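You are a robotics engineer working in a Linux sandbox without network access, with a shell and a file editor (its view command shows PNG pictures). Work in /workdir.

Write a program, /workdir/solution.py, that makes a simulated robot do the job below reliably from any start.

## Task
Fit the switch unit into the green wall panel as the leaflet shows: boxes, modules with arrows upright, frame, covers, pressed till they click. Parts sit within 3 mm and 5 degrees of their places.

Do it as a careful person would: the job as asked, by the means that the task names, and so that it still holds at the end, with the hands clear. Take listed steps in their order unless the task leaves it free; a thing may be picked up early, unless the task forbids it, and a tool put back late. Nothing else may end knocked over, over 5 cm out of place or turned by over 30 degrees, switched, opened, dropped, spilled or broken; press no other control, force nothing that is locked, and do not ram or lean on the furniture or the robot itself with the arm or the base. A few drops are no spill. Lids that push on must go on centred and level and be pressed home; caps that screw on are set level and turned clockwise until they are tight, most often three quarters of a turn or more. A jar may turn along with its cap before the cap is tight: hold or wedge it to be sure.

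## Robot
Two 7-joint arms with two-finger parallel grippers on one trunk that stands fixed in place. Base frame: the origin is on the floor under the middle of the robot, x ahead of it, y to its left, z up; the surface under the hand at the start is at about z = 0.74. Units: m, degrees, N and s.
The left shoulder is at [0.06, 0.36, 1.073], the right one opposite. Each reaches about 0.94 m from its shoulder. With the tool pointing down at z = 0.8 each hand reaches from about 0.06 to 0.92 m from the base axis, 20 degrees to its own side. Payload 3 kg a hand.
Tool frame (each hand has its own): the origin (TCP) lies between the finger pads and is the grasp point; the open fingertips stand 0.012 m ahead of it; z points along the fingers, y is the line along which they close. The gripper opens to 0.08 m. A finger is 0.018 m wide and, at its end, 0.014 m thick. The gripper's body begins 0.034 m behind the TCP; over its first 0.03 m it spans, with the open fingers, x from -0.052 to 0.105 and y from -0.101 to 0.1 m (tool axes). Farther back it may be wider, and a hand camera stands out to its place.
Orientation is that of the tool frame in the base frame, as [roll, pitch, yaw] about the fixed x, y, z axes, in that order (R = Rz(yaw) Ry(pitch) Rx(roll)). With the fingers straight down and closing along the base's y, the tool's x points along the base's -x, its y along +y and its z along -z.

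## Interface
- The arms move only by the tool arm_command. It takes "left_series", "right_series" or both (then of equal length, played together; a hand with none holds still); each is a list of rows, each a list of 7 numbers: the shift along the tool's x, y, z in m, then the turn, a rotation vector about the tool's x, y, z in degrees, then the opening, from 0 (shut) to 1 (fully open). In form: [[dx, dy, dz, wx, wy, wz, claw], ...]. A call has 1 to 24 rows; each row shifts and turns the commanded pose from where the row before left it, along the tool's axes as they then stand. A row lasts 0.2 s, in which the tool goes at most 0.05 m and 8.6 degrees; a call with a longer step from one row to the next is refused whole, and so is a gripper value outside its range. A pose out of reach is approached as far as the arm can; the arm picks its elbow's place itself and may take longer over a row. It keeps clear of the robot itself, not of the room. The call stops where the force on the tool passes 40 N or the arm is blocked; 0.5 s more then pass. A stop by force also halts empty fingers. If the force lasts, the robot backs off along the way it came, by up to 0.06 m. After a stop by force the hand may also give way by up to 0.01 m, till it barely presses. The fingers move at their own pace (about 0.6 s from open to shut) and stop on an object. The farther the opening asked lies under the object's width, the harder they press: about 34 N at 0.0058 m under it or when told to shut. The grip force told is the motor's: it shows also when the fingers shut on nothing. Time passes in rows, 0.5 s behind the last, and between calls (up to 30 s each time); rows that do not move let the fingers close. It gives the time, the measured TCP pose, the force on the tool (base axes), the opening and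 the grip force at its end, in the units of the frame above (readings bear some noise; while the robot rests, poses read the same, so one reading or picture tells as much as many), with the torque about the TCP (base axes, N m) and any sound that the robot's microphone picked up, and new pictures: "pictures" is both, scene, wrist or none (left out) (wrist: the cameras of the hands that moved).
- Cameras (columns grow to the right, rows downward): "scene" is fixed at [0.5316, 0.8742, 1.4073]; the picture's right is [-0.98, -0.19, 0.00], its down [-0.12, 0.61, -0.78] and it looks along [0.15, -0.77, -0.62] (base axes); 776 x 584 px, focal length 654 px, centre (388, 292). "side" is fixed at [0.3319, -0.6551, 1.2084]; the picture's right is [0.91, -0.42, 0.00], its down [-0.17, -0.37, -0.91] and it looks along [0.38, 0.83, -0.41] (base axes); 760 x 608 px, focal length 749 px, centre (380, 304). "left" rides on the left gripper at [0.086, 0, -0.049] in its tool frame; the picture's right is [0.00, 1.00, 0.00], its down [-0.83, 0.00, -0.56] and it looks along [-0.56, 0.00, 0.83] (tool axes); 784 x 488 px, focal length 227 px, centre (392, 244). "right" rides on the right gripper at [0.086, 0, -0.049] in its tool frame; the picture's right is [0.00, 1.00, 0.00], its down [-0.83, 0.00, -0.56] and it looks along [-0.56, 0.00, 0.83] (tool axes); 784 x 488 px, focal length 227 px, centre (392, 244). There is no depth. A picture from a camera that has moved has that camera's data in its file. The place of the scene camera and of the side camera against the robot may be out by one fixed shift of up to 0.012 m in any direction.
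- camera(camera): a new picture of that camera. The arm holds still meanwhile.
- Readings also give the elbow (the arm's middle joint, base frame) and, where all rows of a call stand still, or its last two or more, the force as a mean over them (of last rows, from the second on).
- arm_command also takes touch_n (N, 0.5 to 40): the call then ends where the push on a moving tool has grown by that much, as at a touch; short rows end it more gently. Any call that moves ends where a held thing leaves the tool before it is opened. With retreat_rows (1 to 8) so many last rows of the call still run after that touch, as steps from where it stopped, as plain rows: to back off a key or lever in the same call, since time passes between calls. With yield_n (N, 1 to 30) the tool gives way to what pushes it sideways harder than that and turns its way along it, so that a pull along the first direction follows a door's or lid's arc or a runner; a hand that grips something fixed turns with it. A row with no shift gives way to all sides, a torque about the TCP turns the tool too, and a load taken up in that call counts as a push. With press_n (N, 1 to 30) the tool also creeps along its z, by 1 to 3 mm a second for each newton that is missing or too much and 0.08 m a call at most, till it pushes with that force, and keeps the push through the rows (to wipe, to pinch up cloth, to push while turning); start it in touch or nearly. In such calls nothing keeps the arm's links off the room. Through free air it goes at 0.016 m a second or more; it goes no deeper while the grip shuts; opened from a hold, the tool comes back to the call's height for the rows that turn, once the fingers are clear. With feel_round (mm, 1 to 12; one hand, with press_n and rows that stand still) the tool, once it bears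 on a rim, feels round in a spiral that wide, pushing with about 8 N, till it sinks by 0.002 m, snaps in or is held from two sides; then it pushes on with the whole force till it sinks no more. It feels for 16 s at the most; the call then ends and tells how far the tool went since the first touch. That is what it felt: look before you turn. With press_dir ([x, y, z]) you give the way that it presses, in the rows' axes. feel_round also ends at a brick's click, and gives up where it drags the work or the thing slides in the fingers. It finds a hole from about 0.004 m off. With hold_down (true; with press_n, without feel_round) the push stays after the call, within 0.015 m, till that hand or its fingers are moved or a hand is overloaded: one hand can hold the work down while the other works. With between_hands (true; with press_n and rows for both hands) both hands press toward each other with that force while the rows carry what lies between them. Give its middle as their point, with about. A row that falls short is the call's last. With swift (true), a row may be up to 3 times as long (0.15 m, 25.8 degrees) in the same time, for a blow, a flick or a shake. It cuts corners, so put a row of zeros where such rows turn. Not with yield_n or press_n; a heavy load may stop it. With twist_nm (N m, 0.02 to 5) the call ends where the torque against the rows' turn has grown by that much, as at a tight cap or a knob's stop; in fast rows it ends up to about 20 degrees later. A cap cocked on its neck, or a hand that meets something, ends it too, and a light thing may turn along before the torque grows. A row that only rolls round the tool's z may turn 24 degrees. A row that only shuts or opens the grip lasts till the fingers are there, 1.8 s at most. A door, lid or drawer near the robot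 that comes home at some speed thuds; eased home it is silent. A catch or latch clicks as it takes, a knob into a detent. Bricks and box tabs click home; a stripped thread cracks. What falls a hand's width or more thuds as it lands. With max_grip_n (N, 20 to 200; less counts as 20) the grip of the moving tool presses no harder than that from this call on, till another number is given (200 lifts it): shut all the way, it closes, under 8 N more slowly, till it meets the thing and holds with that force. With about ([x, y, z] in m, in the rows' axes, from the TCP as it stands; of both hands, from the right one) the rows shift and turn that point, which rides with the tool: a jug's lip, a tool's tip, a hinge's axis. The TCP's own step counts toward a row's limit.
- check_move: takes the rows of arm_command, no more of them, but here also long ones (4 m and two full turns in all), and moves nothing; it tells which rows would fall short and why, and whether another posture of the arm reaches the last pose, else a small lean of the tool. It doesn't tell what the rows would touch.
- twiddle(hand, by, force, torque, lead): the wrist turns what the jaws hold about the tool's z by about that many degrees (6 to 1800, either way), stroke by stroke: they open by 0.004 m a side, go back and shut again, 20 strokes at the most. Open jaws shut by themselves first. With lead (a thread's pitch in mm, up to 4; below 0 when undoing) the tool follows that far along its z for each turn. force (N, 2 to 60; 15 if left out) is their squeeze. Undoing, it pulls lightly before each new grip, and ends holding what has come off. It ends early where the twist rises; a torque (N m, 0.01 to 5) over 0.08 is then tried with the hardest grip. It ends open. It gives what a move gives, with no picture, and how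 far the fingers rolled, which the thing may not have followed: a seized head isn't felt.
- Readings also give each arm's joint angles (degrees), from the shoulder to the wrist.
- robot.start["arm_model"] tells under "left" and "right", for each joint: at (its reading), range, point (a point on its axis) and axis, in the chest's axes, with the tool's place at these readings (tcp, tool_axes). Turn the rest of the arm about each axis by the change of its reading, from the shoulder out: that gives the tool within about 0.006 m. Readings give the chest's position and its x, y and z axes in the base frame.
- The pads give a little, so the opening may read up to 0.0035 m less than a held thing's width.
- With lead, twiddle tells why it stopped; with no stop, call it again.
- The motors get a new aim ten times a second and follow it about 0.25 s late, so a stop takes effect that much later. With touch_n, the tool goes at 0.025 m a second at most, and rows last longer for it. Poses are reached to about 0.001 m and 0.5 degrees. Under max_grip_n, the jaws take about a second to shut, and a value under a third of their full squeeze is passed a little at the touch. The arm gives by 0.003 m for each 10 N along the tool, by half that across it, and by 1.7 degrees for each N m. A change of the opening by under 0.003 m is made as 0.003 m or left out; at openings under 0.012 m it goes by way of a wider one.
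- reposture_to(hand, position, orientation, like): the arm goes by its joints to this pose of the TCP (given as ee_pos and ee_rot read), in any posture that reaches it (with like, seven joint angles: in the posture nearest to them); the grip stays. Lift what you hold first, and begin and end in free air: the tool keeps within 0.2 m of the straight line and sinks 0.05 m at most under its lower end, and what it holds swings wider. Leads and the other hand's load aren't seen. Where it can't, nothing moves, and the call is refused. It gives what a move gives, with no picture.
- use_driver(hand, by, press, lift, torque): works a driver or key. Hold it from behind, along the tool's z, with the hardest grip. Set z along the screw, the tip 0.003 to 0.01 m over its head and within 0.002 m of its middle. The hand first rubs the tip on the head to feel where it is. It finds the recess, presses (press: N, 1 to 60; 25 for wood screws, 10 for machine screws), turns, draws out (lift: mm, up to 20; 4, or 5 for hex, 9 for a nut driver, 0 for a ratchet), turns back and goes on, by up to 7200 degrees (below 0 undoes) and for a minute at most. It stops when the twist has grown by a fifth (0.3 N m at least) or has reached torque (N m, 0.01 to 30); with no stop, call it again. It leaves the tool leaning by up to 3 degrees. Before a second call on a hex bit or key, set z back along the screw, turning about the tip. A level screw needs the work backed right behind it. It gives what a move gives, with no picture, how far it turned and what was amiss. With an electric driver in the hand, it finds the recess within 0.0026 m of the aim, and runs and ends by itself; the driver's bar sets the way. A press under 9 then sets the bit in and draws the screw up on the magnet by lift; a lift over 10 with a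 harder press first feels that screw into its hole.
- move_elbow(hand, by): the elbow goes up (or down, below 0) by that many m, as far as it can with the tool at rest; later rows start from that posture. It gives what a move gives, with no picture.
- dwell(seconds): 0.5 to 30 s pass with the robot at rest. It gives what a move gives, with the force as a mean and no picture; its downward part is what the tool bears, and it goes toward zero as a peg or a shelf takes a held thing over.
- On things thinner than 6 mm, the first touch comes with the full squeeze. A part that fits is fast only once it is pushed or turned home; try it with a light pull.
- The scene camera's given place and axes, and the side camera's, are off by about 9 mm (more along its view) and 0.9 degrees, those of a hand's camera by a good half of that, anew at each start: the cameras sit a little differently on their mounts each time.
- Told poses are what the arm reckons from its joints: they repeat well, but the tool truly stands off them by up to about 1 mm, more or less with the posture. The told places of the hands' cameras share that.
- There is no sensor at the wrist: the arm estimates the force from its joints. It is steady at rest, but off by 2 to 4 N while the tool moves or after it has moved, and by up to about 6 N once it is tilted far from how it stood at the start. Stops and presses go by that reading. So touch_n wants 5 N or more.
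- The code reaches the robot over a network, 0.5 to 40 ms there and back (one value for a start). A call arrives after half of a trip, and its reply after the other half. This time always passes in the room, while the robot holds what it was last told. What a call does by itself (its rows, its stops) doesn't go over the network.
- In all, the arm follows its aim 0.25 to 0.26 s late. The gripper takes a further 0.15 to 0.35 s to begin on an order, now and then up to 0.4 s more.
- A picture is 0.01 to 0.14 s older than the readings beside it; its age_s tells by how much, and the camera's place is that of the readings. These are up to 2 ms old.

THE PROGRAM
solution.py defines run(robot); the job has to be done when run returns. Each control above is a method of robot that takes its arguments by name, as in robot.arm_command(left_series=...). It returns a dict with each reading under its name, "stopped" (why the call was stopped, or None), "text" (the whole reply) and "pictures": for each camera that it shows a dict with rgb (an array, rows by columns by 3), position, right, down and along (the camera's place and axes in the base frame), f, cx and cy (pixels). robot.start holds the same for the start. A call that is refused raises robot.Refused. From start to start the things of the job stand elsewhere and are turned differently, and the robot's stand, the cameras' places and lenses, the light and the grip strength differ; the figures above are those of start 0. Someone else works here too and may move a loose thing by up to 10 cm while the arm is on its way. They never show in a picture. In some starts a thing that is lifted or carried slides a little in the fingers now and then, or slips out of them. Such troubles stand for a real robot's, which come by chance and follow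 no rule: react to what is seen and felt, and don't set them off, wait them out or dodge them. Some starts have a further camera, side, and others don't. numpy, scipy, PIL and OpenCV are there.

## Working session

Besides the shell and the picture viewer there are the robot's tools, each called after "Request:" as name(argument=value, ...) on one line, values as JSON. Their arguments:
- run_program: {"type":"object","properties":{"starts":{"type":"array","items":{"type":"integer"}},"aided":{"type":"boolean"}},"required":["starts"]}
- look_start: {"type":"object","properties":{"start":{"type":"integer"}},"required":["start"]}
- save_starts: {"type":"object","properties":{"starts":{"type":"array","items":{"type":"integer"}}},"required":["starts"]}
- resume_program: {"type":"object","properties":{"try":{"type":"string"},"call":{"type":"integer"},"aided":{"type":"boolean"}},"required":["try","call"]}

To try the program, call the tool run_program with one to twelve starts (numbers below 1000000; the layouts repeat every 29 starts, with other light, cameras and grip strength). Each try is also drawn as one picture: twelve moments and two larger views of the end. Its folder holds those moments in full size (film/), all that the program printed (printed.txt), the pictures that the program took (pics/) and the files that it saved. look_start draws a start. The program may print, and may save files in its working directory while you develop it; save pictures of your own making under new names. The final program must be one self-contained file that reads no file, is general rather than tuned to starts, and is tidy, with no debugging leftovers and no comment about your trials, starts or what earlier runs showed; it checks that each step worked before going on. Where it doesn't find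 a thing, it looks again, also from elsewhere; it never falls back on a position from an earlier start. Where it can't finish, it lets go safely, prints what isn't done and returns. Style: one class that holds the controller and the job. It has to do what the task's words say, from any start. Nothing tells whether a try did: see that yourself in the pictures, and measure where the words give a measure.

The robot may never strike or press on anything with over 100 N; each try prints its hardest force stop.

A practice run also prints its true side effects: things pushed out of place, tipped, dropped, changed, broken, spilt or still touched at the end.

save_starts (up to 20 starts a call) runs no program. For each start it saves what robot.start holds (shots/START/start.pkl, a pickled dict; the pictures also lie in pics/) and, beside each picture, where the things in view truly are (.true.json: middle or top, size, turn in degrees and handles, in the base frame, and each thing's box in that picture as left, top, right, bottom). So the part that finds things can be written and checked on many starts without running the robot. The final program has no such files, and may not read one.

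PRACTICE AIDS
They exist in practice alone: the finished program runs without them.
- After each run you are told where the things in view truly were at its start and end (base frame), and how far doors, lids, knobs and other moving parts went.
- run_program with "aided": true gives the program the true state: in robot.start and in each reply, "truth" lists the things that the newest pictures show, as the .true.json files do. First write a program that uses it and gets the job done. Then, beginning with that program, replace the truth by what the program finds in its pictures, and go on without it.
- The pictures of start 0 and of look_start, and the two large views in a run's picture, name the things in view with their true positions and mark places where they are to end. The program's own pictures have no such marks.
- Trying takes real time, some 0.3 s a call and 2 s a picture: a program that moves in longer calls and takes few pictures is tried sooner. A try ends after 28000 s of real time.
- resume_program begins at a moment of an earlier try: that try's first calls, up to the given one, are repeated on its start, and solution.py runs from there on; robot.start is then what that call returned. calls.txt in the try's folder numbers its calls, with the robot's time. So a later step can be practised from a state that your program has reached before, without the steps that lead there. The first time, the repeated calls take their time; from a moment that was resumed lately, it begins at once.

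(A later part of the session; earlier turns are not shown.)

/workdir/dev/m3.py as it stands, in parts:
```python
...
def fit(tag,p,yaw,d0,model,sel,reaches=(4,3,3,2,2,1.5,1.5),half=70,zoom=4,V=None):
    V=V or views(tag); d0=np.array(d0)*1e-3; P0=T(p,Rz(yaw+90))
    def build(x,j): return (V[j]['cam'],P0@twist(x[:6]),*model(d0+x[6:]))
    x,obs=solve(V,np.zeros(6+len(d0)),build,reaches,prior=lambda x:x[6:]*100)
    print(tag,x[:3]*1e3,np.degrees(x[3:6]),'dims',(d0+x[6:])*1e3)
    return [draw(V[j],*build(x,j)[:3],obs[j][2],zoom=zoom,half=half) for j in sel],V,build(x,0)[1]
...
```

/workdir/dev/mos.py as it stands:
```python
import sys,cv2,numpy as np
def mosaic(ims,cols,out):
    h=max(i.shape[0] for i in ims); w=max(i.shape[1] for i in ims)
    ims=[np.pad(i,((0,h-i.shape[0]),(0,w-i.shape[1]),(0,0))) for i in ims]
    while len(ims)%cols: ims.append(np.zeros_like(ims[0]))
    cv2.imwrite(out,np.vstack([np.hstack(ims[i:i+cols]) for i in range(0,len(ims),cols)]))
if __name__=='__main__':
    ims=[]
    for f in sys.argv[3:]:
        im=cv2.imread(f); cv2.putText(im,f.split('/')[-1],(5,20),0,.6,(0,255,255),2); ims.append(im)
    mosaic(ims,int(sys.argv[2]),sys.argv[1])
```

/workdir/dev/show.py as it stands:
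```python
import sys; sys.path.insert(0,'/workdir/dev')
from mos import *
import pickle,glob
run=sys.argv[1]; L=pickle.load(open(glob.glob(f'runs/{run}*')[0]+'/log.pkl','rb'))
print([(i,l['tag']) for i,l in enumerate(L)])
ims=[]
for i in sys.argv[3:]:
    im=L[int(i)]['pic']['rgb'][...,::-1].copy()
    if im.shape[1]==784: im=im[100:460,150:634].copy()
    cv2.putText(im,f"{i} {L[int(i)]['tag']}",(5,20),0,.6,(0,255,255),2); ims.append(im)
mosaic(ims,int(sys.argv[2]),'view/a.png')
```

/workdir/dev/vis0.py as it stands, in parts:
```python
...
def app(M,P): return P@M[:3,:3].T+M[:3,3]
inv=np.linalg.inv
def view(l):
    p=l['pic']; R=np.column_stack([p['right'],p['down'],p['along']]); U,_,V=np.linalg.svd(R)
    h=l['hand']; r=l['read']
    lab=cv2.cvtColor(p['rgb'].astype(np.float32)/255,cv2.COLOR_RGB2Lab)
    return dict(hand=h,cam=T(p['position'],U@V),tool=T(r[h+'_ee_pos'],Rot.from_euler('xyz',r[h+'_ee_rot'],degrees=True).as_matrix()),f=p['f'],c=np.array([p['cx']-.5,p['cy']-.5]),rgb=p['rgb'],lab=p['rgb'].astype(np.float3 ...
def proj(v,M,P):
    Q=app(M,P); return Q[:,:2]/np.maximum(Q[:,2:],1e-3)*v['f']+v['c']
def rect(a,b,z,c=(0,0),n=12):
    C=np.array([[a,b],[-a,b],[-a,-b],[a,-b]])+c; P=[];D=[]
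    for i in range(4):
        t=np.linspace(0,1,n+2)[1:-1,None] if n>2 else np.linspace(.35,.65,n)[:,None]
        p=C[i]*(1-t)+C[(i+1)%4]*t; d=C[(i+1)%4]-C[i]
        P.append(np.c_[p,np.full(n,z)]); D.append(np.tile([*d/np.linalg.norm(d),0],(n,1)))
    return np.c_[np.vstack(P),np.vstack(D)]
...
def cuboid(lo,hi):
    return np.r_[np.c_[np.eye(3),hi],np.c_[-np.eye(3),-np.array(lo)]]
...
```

```bash
cd /workdir; R=$(ls -d runs/* | tail -1); cat $R/printed.txt | cut -c1-200 | sed 's/M \[[^]]*\]//; s/\] \[[^]]*\] F/] F/; s/stopped in row.*hand)/STOP/' ; python3 dev/show.py $(basename $R) 3 1 2 3 7 8 9 13 14 15 5 11 17
```

```text
grip 0.057 right t 207.4 [0.5496, -0.0365, 0.8794] F [-0.1, -1.0, -0.1]  op 0.0575 gf 0.0  []
go [0.551 0.002 0.87 ] right t 208.3 [0.5519, 0.0024, 0.8707] F [-0.3, -0.8, 0.3]  op 0.0575 gf 0.1  []
go [0.551 0.002 0.842] right t 209.1 [0.5513, 0.0023, 0.8426] F [-0.3, 0.2, 1.6]  op 0.0575 gf 0.0  []
  push right t 209.8 [0.5511, 0.0023, 0.8405] F [0.1, 0.7, 3.8]  op 0.0575 gf 0.2  []
  push right t 210.5 [0.5511, 0.0024, 0.8405] F [-0.6, -0.2, 6.8]  op 0.0575 gf 0.8  []
  push right t 211.3 [0.5512, 0.0024, 0.8404] F [-1.7, -1.1, 10.7]  op 0.0575 gf 0.1  []
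  push right t 212.0 [0.5514, 0.0026, 0.8404] F [-2.9, -1.8, 15.4]  op 0.0575 gf 0.3  []
  push right t 212.7 [0.5515, 0.0026, 0.8404] F [-5.0, -3.7, 19.5]  op 0.0575 gf 0.4  []
  push right t 213.5 [0.5515, 0.0027, 0.8404] F [-6.4, -4.8, 23.7]  op 0.0575 gf 0.1  []
  push right t 214.2 [0.5516, 0.0027, 0.8404] F [-7.8, -6.0, 27.8]  op 0.0575 gf 0.4  []
  push right t 214.9 [0.5516, 0.0027, 0.8404] F [-9.1, -7.1, 31.9]  op 0.0575 gf 0.1  []
  push right t 215.7 [0.5518, 0.003, 0.8404] F [-8.1, -6.4, 35.4]  op 0.0575 gf 0.4  []
go [0.551 0.002 0.89 ] right t 216.6 [0.5515, 0.0022, 0.8897] F [0.5, 0.9, -0.2]  op 0.0575 gf 0.0  []
go [ 0.6  -0.2   0.92] right t 219.5 [0.6004, -0.2003, 0.9204] F [0.5, 1.2, 1.7]  op 0.0575 gf 0.1  []
grip 0.075 right t 220.9 [0.6004, -0.2003, 0.9204] F [0.5, 1.3, 1.5]  op 0.0754 gf 0.0  []
   TRUE knob cover [0.696, -0.332, 0.764] -33.0 0 [0.752, 0.776]
go [ 0.696 -0.332  0.88 ] right t 223.8 [0.6963, -0.332, 0.8809] F [-0.7, 0.8, 0.0]  op 0.0754 gf 0.0  []
   TRUE knob cover [0.696, -0.332, 0.764] -33.0 0 [0.752, 0.776]
go [ 0.696 -0.332  0.81 ] right t 225.4 [0.6957, -0.3319, 0.8103] F [-0.2, 0.0, 1.4]  op 0.0754 gf 0.0  []
go [ 0.696 -0.332  0.769] right t 227.7 [0.6962, -0.3318, 0.7694] F [1.5, -0.5, 2.7]  op 0.0754 gf 0.0  []
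grip 0.000 right t 229.5 [0.6962, -0.3318, 0.7694] F [1.7, -0.5, 2.7]  op 0.0543 gf 35.9  []
go [ 0.696 -0.332  0.875] right t 230.9 [0.6963, -0.3318, 0.8753] F [-0.7, 1.3, 0.0]  op 0.0543 gf 36.1  []
go [0.551 0.002 0.866] right t 233.6 [0.5517, 0.0025, 0.8669] F [0.2, 0.1, 1.7]  op 0.0543 gf 35.8  []
go [0.551 0.002 0.83 ] right t 235.4 [0.5519, 0.0017, 0.8451] F [-0.8, 0.9, 2.6]  op 0.0543 gf 36.1 STOP: the force on the to []
   TRUE knob cover [0.552, 0.002, 0.84] -90.0 1 [0.828, 0.852]
grip 0.062 right t 236.8 [0.5515, 0.0027, 0.8453] F [-0.7, 0.5, 2.4]  op 0.0623 gf 0.1  []
go [0.551 0.002 0.87 ] right t 237.7 [0.5503, 0.0028, 0.8701] F [0.9, -1.0, 0.5]  op 0.0623 gf 0.1  []
   TRUE knob cover [0.551, 0.002, 0.835] -90.0 0 [0.823, 0.847]
grip 0.000 right t 239.5 [0.5504, 0.0025, 0.8699] F [0.9, -1.0, 0.2]  op 0.0 gf 27.3  []
go [0.551 0.002 0.84 ] right t 240.8 [0.5505, 0.0032, 0.859] F [-0.5, 1.6, 2.7]  op 0.0 gf 26.7 STOP: the force on the to []
  push right t 241.6 [0.5507, 0.0034, 0.8589] F [-1.1, 1.1, 6.1]  op 0.0 gf 27.2  []
  push right t 242.3 [0.5506, 0.0034, 0.8588] F [-0.8, 1.1, 9.9]  op 0.0 gf 26.9  []
  push right t 243.1 [0.5507, 0.0034, 0.8587] F [-1.6, 0.3, 14.3]  op 0.0 gf 27.0  []
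  push right t 243.8 [0.5509, 0.0035, 0.8586] F [-3.2, -1.0, 18.5]  op 0.0 gf 26.7  []
  push right t 244.5 [0.5504, 0.0031, 0.8576] F [-4.9, -3.3, 21.0]  op 0.0 gf 26.6  ['heard: snap']
   TRUE knob cover [0.551, 0.003, 0.834] -90.0 0 [0.821, 0.846]
   TRUE grey triple frame [0.551, 0.003, 0.824] -90.0 0 [0.819, 0.828]
go [0.551 0.002 0.89 ] right t 245.5 [0.5509, 0.0015, 0.8898] F [-0.2, 0.9, 0.4]  op 0.0 gf 26.8  []
go [ 0.45 -0.4   1.05] right t 248.7 [0.4498, -0.401, 1.0493] F [0.1, 1.0, 0.2]  op 0.0 gf 26.8  []
grip 0.075 left t 250.0 [0.45, 0.3998, 1.0498] F [-0.7, 0.8, -0.1]  op 0.0752 gf 0.0  []
   TRUE socket cover [0.739, 0.182, 0.761] -57.0 0 [0.752, 0.771]
go [0.739 0.182 0.88 ] left t 253.0 [0.7381, 0.1819, 0.8798] F [-1.5, 3.0, 0.9]  op 0.0752 gf 0.1  []
   TRUE socket cover [0.739, 0.182, 0.761] -57.0 0 [0.752, 0.771]
go [0.739 0.182 0.81 ] left t 255.2 [0.7385, 0.1823, 0.8107] F [-0.5, 1.0, 2.5]  op 0.0752 gf 0.1  []
go [0.739 0.182 0.769] left t 257.4 [0.7384, 0.1819, 0.7691] F [-1.7, 1.1, 1.5]  op 0.0752 gf 0.0  []
grip 0.000 left t 259.2 [0.7387, 0.1824, 0.7692] F [-1.7, 1.1, 1.3]  op 0.0543 gf 35.5  []
go [0.739 0.182 0.875] left t 260.6 [0.738, 0.1826, 0.8753] F [-1.3, 0.6, -0.9]  op 0.0543 gf 36.2  []
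go [ 0.551 -0.069  0.866] left t 263.7 [0.5507, -0.0684, 0.8665] F [-1.8, 2.5, 0.7]  op 0.0538 gf 34.4  []
go [ 0.551 -0.069  0.83 ] left t 265.5 [0.5513, -0.0683, 0.8462] F [-2.2, 1.5, 3.9]  op 0.0538 gf 34.3 STOP: the force on the too []
   TRUE socket cover [0.552, -0.069, 0.833] -90.0 2 [0.822, 0.844]
grip 0.062 left t 267.5 [0.5504, -0.0686, 0.8459] F [-1.6, 0.1, 0.9]  op 0.0619 gf 0.1  []
go [ 0.551 -0.069  0.87 ] left t 268.2 [0.5502, -0.0695, 0.8693] F [-1.4, 1.0, -0.8]  op 0.0619 gf 0.0  []
   TRUE socket cover [0.552, -0.069, 0.832] -91.0 0 [0.823, 0.842]
grip 0.000 left t 270.0 [0.5501, -0.0692, 0.87] F [-0.6, 0.3, -0.2]  op 0.0 gf 27.9  []
go [ 0.551 -0.069  0.84 ] left t 271.8 [0.5505, -0.0693, 0.8481] F [-1.3, 1.7, 2.8]  op 0.0 gf 27.6 STOP: the force on the too []
  push left t 272.6 [0.5506, -0.0694, 0.848] F [-2.3, 2.5, 6.2]  op 0.0 gf 27.7  []
  push left t 273.3 [0.5507, -0.0695, 0.8479] F [-3.8, 3.9, 10.3]  op 0.0 gf 27.8  []
  push left t 274.0 [0.5508, -0.0696, 0.8478] F [-4.9, 5.2, 14.2]  op 0.0 gf 28.0  []
  push left t 274.8 [0.5509, -0.0697, 0.8477] F [-6.4, 6.5, 18.3]  op 0.0 gf 28.0  []
  push left t 275.5 [0.5502, -0.0693, 0.8466] F [-6.6, 7.1, 20.4]  op 0.0 gf 28.7  ['heard: snap']
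   TRUE socket cover [0.552, -0.068, 0.831] -91.0 0 [0.821, 0.841]
   TRUE grey triple frame [0.551, 0.003, 0.824] -90.0 0 [0.819, 0.828]
go [ 0.551 -0.069  0.89 ] left t 276.5 [0.5513, -0.0687, 0.8889] F [0.0, 0.4, -0.5]  op 0.0 gf 27.6  []
grip 0.075 left t 278.3 [0.5507, -0.0691, 0.8893] F [-0.8, 1.0, -0.1]  op 0.0752 gf 0.1  []
   TRUE rocker cover [0.717, 0.323, 0.761] 15.0 0 [0.752, 0.769]
go [0.717 0.323 0.88 ] left t 281.6 [0.7168, 0.3231, 0.8794] F [-1.4, 1.6, -1.0]  op 0.0752 gf 0.2  []
   TRUE rocker cover [0.717, 0.323, 0.761] 15.0 0 [0.752, 0.769]
go [0.717 0.323 0.81 ] left t 283.5 [0.7168, 0.3233, 0.8092] F [-1.7, 1.0, 0.7]  op 0.0752 gf 0.1  []
go [0.717 0.323 0.769] left t 285.7 [0.717, 0.3235, 0.7686] F [-1.1, 1.1, 2.3]  op 0.0752 gf 0.0  []
grip 0.000 left t 287.5 [0.717, 0.3235, 0.7684] F [-1.1, 1.2, 2.3]  op 0.0541 gf 35.7  []
go [0.717 0.323 0.875] left t 289.7 [0.7172, 0.3227, 0.8742] F [-2.3, 1.2, -0.1]  op 0.0541 gf 35.6  []
go [0.551 0.073 0.866] left t 293.0 [0.5508, 0.0725, 0.8662] F [-1.5, 2.9, 0.2]  op 0.0541 gf 36.0  []
go [0.551 0.073 0.83 ] left t 295.0 [0.5514, 0.0728, 0.8404] F [-1.8, 1.9, 1.7]  op 0.0541 gf 36.1 STOP: the force on the too []
   TRUE rocker cover [0.552, 0.073, 0.833] -90.0 0 [0.824, 0.842]
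grip 0.062 left t 296.2 [0.5514, 0.0728, 0.8404] F [-1.9, 1.7, 1.3]  op 0.0621 gf 0.0  []
go [0.551 0.073 0.87 ] left t 296.9 [0.5511, 0.0732, 0.8698] F [-1.6, 0.1, -0.7]  op 0.0621 gf 0.0  []
   TRUE rocker cover [0.551, 0.074, 0.832] -90.0 0 [0.823, 0.84]
grip 0.000 left t 298.6 [0.5509, 0.073, 0.8704] F [-1.7, 0.2, -0.2]  op 0.0 gf 25.6  []
go [0.551 0.073 0.84 ] left t 300.2 [0.5509, 0.0729, 0.8518] F [-1.0, 0.8, 2.7]  op 0.0 gf 25.7 STOP: the force on the too []
  push left t 300.9 [0.551, 0.0728, 0.8517] F [-1.2, 0.6, 5.7]  op 0.0 gf 26.0  []
  push left t 301.7 [0.5514, 0.0727, 0.8513] F [-2.5, 1.8, 8.6]  op 0.0 gf 26.0  []
  push left t 302.4 [0.5517, 0.0725, 0.8507] F [-2.7, 1.8, 13.0]  op 0.0 gf 25.9  []
  push left t 303.1 [0.5517, 0.0724, 0.8506] F [-3.2, 3.3, 16.2]  op 0.0 gf 26.2  []
  push left t 303.9 [0.5517, 0.0723, 0.8505] F [-4.6, 4.4, 20.5]  op 0.0 gf 25.9  []
  push left t 304.6 [0.5508, 0.0724, 0.8499] F [-8.7, 6.2, 24.2]  op 0.0 gf 26.0  ['heard: snap']
   TRUE rocker cover [0.552, 0.074, 0.83] -90.0 1 [0.821, 0.84]
   TRUE grey triple frame [0.552, 0.002, 0.824] -90.0 0 [0.819, 0.828]
go [0.551 0.073 0.89 ] left t 305.6 [0.5503, 0.0731, 0.8894] F [-0.3, 0.5, -1.4]  op 0.0 gf 26.4  []
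[(0, 'pre'), (1, 'grip'), (2, 'held'), (3, 'in'), (4, 'free'), (5, 'done'), (6, 'pre'), (7, 'grip'), (8, 'held'), (9, 'in'), (10, 'free'), (11, 'done'), (12, 'pre'), (13, 'grip'), (14, 'held'), (15, 'in'), (16, 'free'), (17, 'done')]
```

View /workdir/view/a.png

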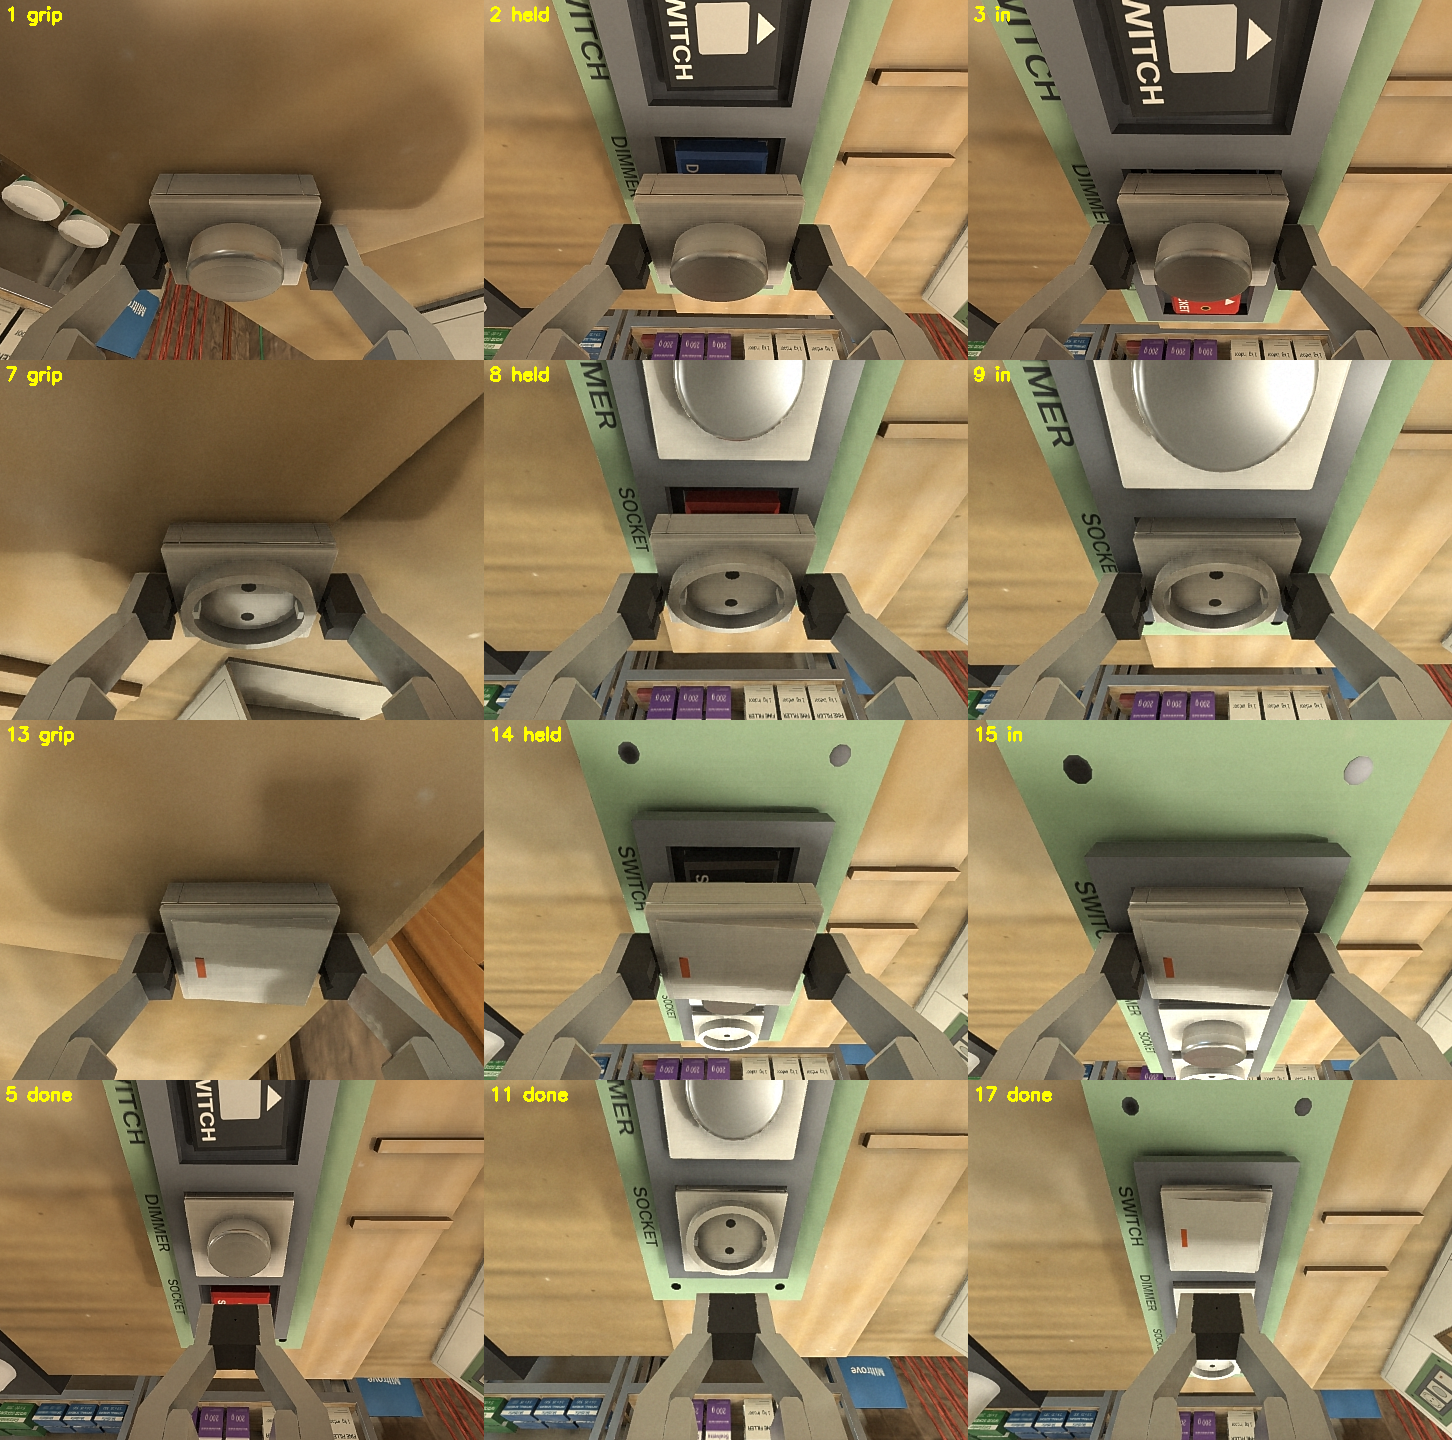

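```bash
cd /workdir; cat > dev/m4.py <<'E'
import sys; sys.path.insert(0,'dev')
from vis0 import *; from mos import *
import json,glob
np.set_printoptions(precision=2,suppress=True,linewidth=200)
L=pickle.load(open('runs/004_start1/log.pkl','rb'))
for h in('left','right'):
    D=np.array([(view(l)['cam'][:3,3]-app(view(l)['tool'],np.array([.086,0,-.049])))*1e3 for l in L if l['hand']==h]); print(h,'cam - tool, base axes',D.mean(0),D.std(0))
rows={}
for i in range(40):
    s=pickle.load(open(f'shots/{i}/start.pkl','rb')); th={}
    for f in glob.glob(f'shots/{i}/pics/*.true.json'):
        for t in json.load(open(f))['things']: th[t['name']]=t
    P=np.array(th['green wall panel']['centre'])
    if 'switch unit leaflet' in th: t=th['switch unit leaflet']; print(i,'leaflet',np.array(t['centre'])-P,t['yaw'],end=' | ')
    for h in('left','right'):
        v=view(dict(pic=s['pictures'][h],hand=h,read=s)); rgb=v['rgb'].astype(float)+4
        def col(p):
            u=proj(v,inv(v['cam']),np.array([p],float))[0].round().astype(int)
            if not(3<u[0]<780 and 3<u[1]<305): return None
            c=np.median(rgb[u[1]-1:u[1]+2,u[0]-1:u[0]+2].reshape(-1,3),0); return np.array([np.log(c[0]/c[1]),np.log(c[2]/c[1]),np.log(c[1])])
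        W=[col([P[0]-.15+a,P[1]+b,.74]) for a in np.linspace(-.05,.03,5) for b in np.linspace(-.2,.2,12)]; W=[w for w in W if w is not None]
        if len(W)<10: continue
        w=np.median(W,0); rows.setdefault('woodabs',[]).append(w); rows.setdefault('wood',[]).extend(np.array(W)-w)
        for n,t in th.items():
            p=np.array([*t['centre'][:2],t['foot_top_z'][1]])
            if 'panel' in n: p[1]+=.125*(1 if h=='left' else -1)
            if 'frame' in n: p[1]+=.0355
            if 'board' in n: p[2]=.752; p[1]-=.36; p[0]-=.02
            c=col(p)
            if c is not None and abs(p[1]-v['cam'][1,3])<.2: rows.setdefault(n,[]).append(c-w)
print()
for n,r in rows.items(): print(f'{n:22s}',len(r),'u',np.percentile(np.array(r)[:,0],[2,25,50,75,98]),'v',np.percentile(np.array(r)[:,1],[2,25,50,75,98]),'l',np.percentile(np.array(r)[:,2],[2,50,98]))
E
python3 dev/m4.py
cat > dev/m5.py <<'E'
import sys; sys.path.insert(0,'dev')
from m3 import *
def rock(d):
    E=np.vstack([rect(d[1],d[1],0),rect(d[4],d[5],0,(d[6],0),2)]); R=Rot.from_rotvec([0,-d[3]/.025,0]).as_matrix()
    E=np.c_[E[:,:3]@R.T+[0,0,d[2]],E[:,3:]@R.T]
    S=cuboid([-d[1],-d[1],-.01],[d[1],d[1],0]); S[:,:3]=S[:,:3]@R.T; S[:,3]+=S[:,2]*d[2]
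    return np.vstack([rect(d[0],d[0],0),E]),[S]
ims=fit('rocker',[.7168,.3223,.7645],15,[27.5,25,3.5,1.7,1.5,5.5,-17],rock,[1,2,3],reaches=(2,2,1.5,1.5,1.2))[0]
L3=pickle.load(open('runs/003_start0/log.pkl','rb'))
ims.append(cv2.resize(L3[-1]['pictures']['right']['rgb'][225:365,535:675+100,::-1],None,fx=3,fy=3,interpolation=cv2.INTER_CUBIC)[:,:560])
L6=pickle.load(open('runs/006_start1/log.pkl','rb'))
for i in(1,7): ims.append(cv2.resize(L6[i]['pic']['rgb'][200:440,252:532,::-1],None,fx=2,fy=2,interpolation=cv2.INTER_CUBIC))
mosaic(ims,3,'view/a.png')
E
python3 dev/m5.py | tail -2
```

```text
left cam - tool, base axes [ 0.08 -0.22  0.37] [0.15 0.15 0.2 ]
right cam - tool, base axes [-0.13  0.75 -0.32] [0.19 0.19 0.18]
1 leaflet [ 0.37 -0.1   0.09] -78.0 | 5 leaflet [ 0.32 -0.13  0.09] -88.0 | 34 leaflet [ 0.32 -0.13  0.09] -88.0 | 
woodabs                73 u [0.13 0.19 0.21 0.22 0.26] v [-0.43 -0.4  -0.38 -0.35 -0.31] l [4.62 4.88 5.09]
wood                   3776 u [-0.06 -0.03  0.    0.02  0.06] v [-0.08 -0.04  0.    0.05  0.22] l [-0.45  0.    0.18]
grey triple frame      35 u [-0.18 -0.17 -0.16 -0.15 -0.08] v [0.13 0.29 0.3  0.31 0.33] l [-0.55  0.05  0.21]
orange cavity box      38 u [0.59 0.78 0.88 0.99 1.3 ] v [-1.44 -1.09 -0.88 -0.51 -0.27] l [-2.67 -1.77 -0.95]
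socket cover           29 u [-0.2  -0.15 -0.14 -0.13 -0.1 ] v [0.22 0.24 0.26 0.26 0.31] l [0.17 0.39 0.62]
green wall panel       66 u [-0.3  -0.29 -0.28 -0.27 -0.26] v [0.07 0.09 0.11 0.12 0.15] l [0.14 0.34 0.44]
black switch module    34 u [-0.19 -0.15 -0.14 -0.13 -0.1 ] v [0.22 0.24 0.25 0.27 0.3 ] l [-0.86  0.28  0.48]
blue dimmer module     25 u [-0.46 -0.28 -0.23 -0.2  -0.13] v [0.26 0.4  0.43 0.56 0.75] l [-0.21  0.24  0.61]
knob cover             31 u [-0.22 -0.2  -0.17 -0.15 -0.13] v [0.24 0.27 0.3  0.36 0.41] l [0.14 0.46 0.77]
red socket module      34 u [0.25 0.69 0.81 0.89 0.98] v [-0.03  0.14  0.18  0.22  0.26] l [-0.91 -0.63  0.01]
switch kit board       33 u [-0.14 -0.02 -0.01  0.    0.02] v [-0.01  0.01  0.03  0.05  0.24] l [-0.58  0.04  0.26]
rocker cover           29 u [-0.17 -0.13 -0.12 -0.11 -0.03] v [0.09 0.23 0.24 0.25 0.26] l [-0.03  0.38  0.53]
n 343 median 0.213 rms 0.473
rocker [-0.46 -0.64  0.47] [-0.25 -0.79 -0.31] dims [ 27.47  24.87   2.87  -0.13   1.51   5.97 -16.75]
```

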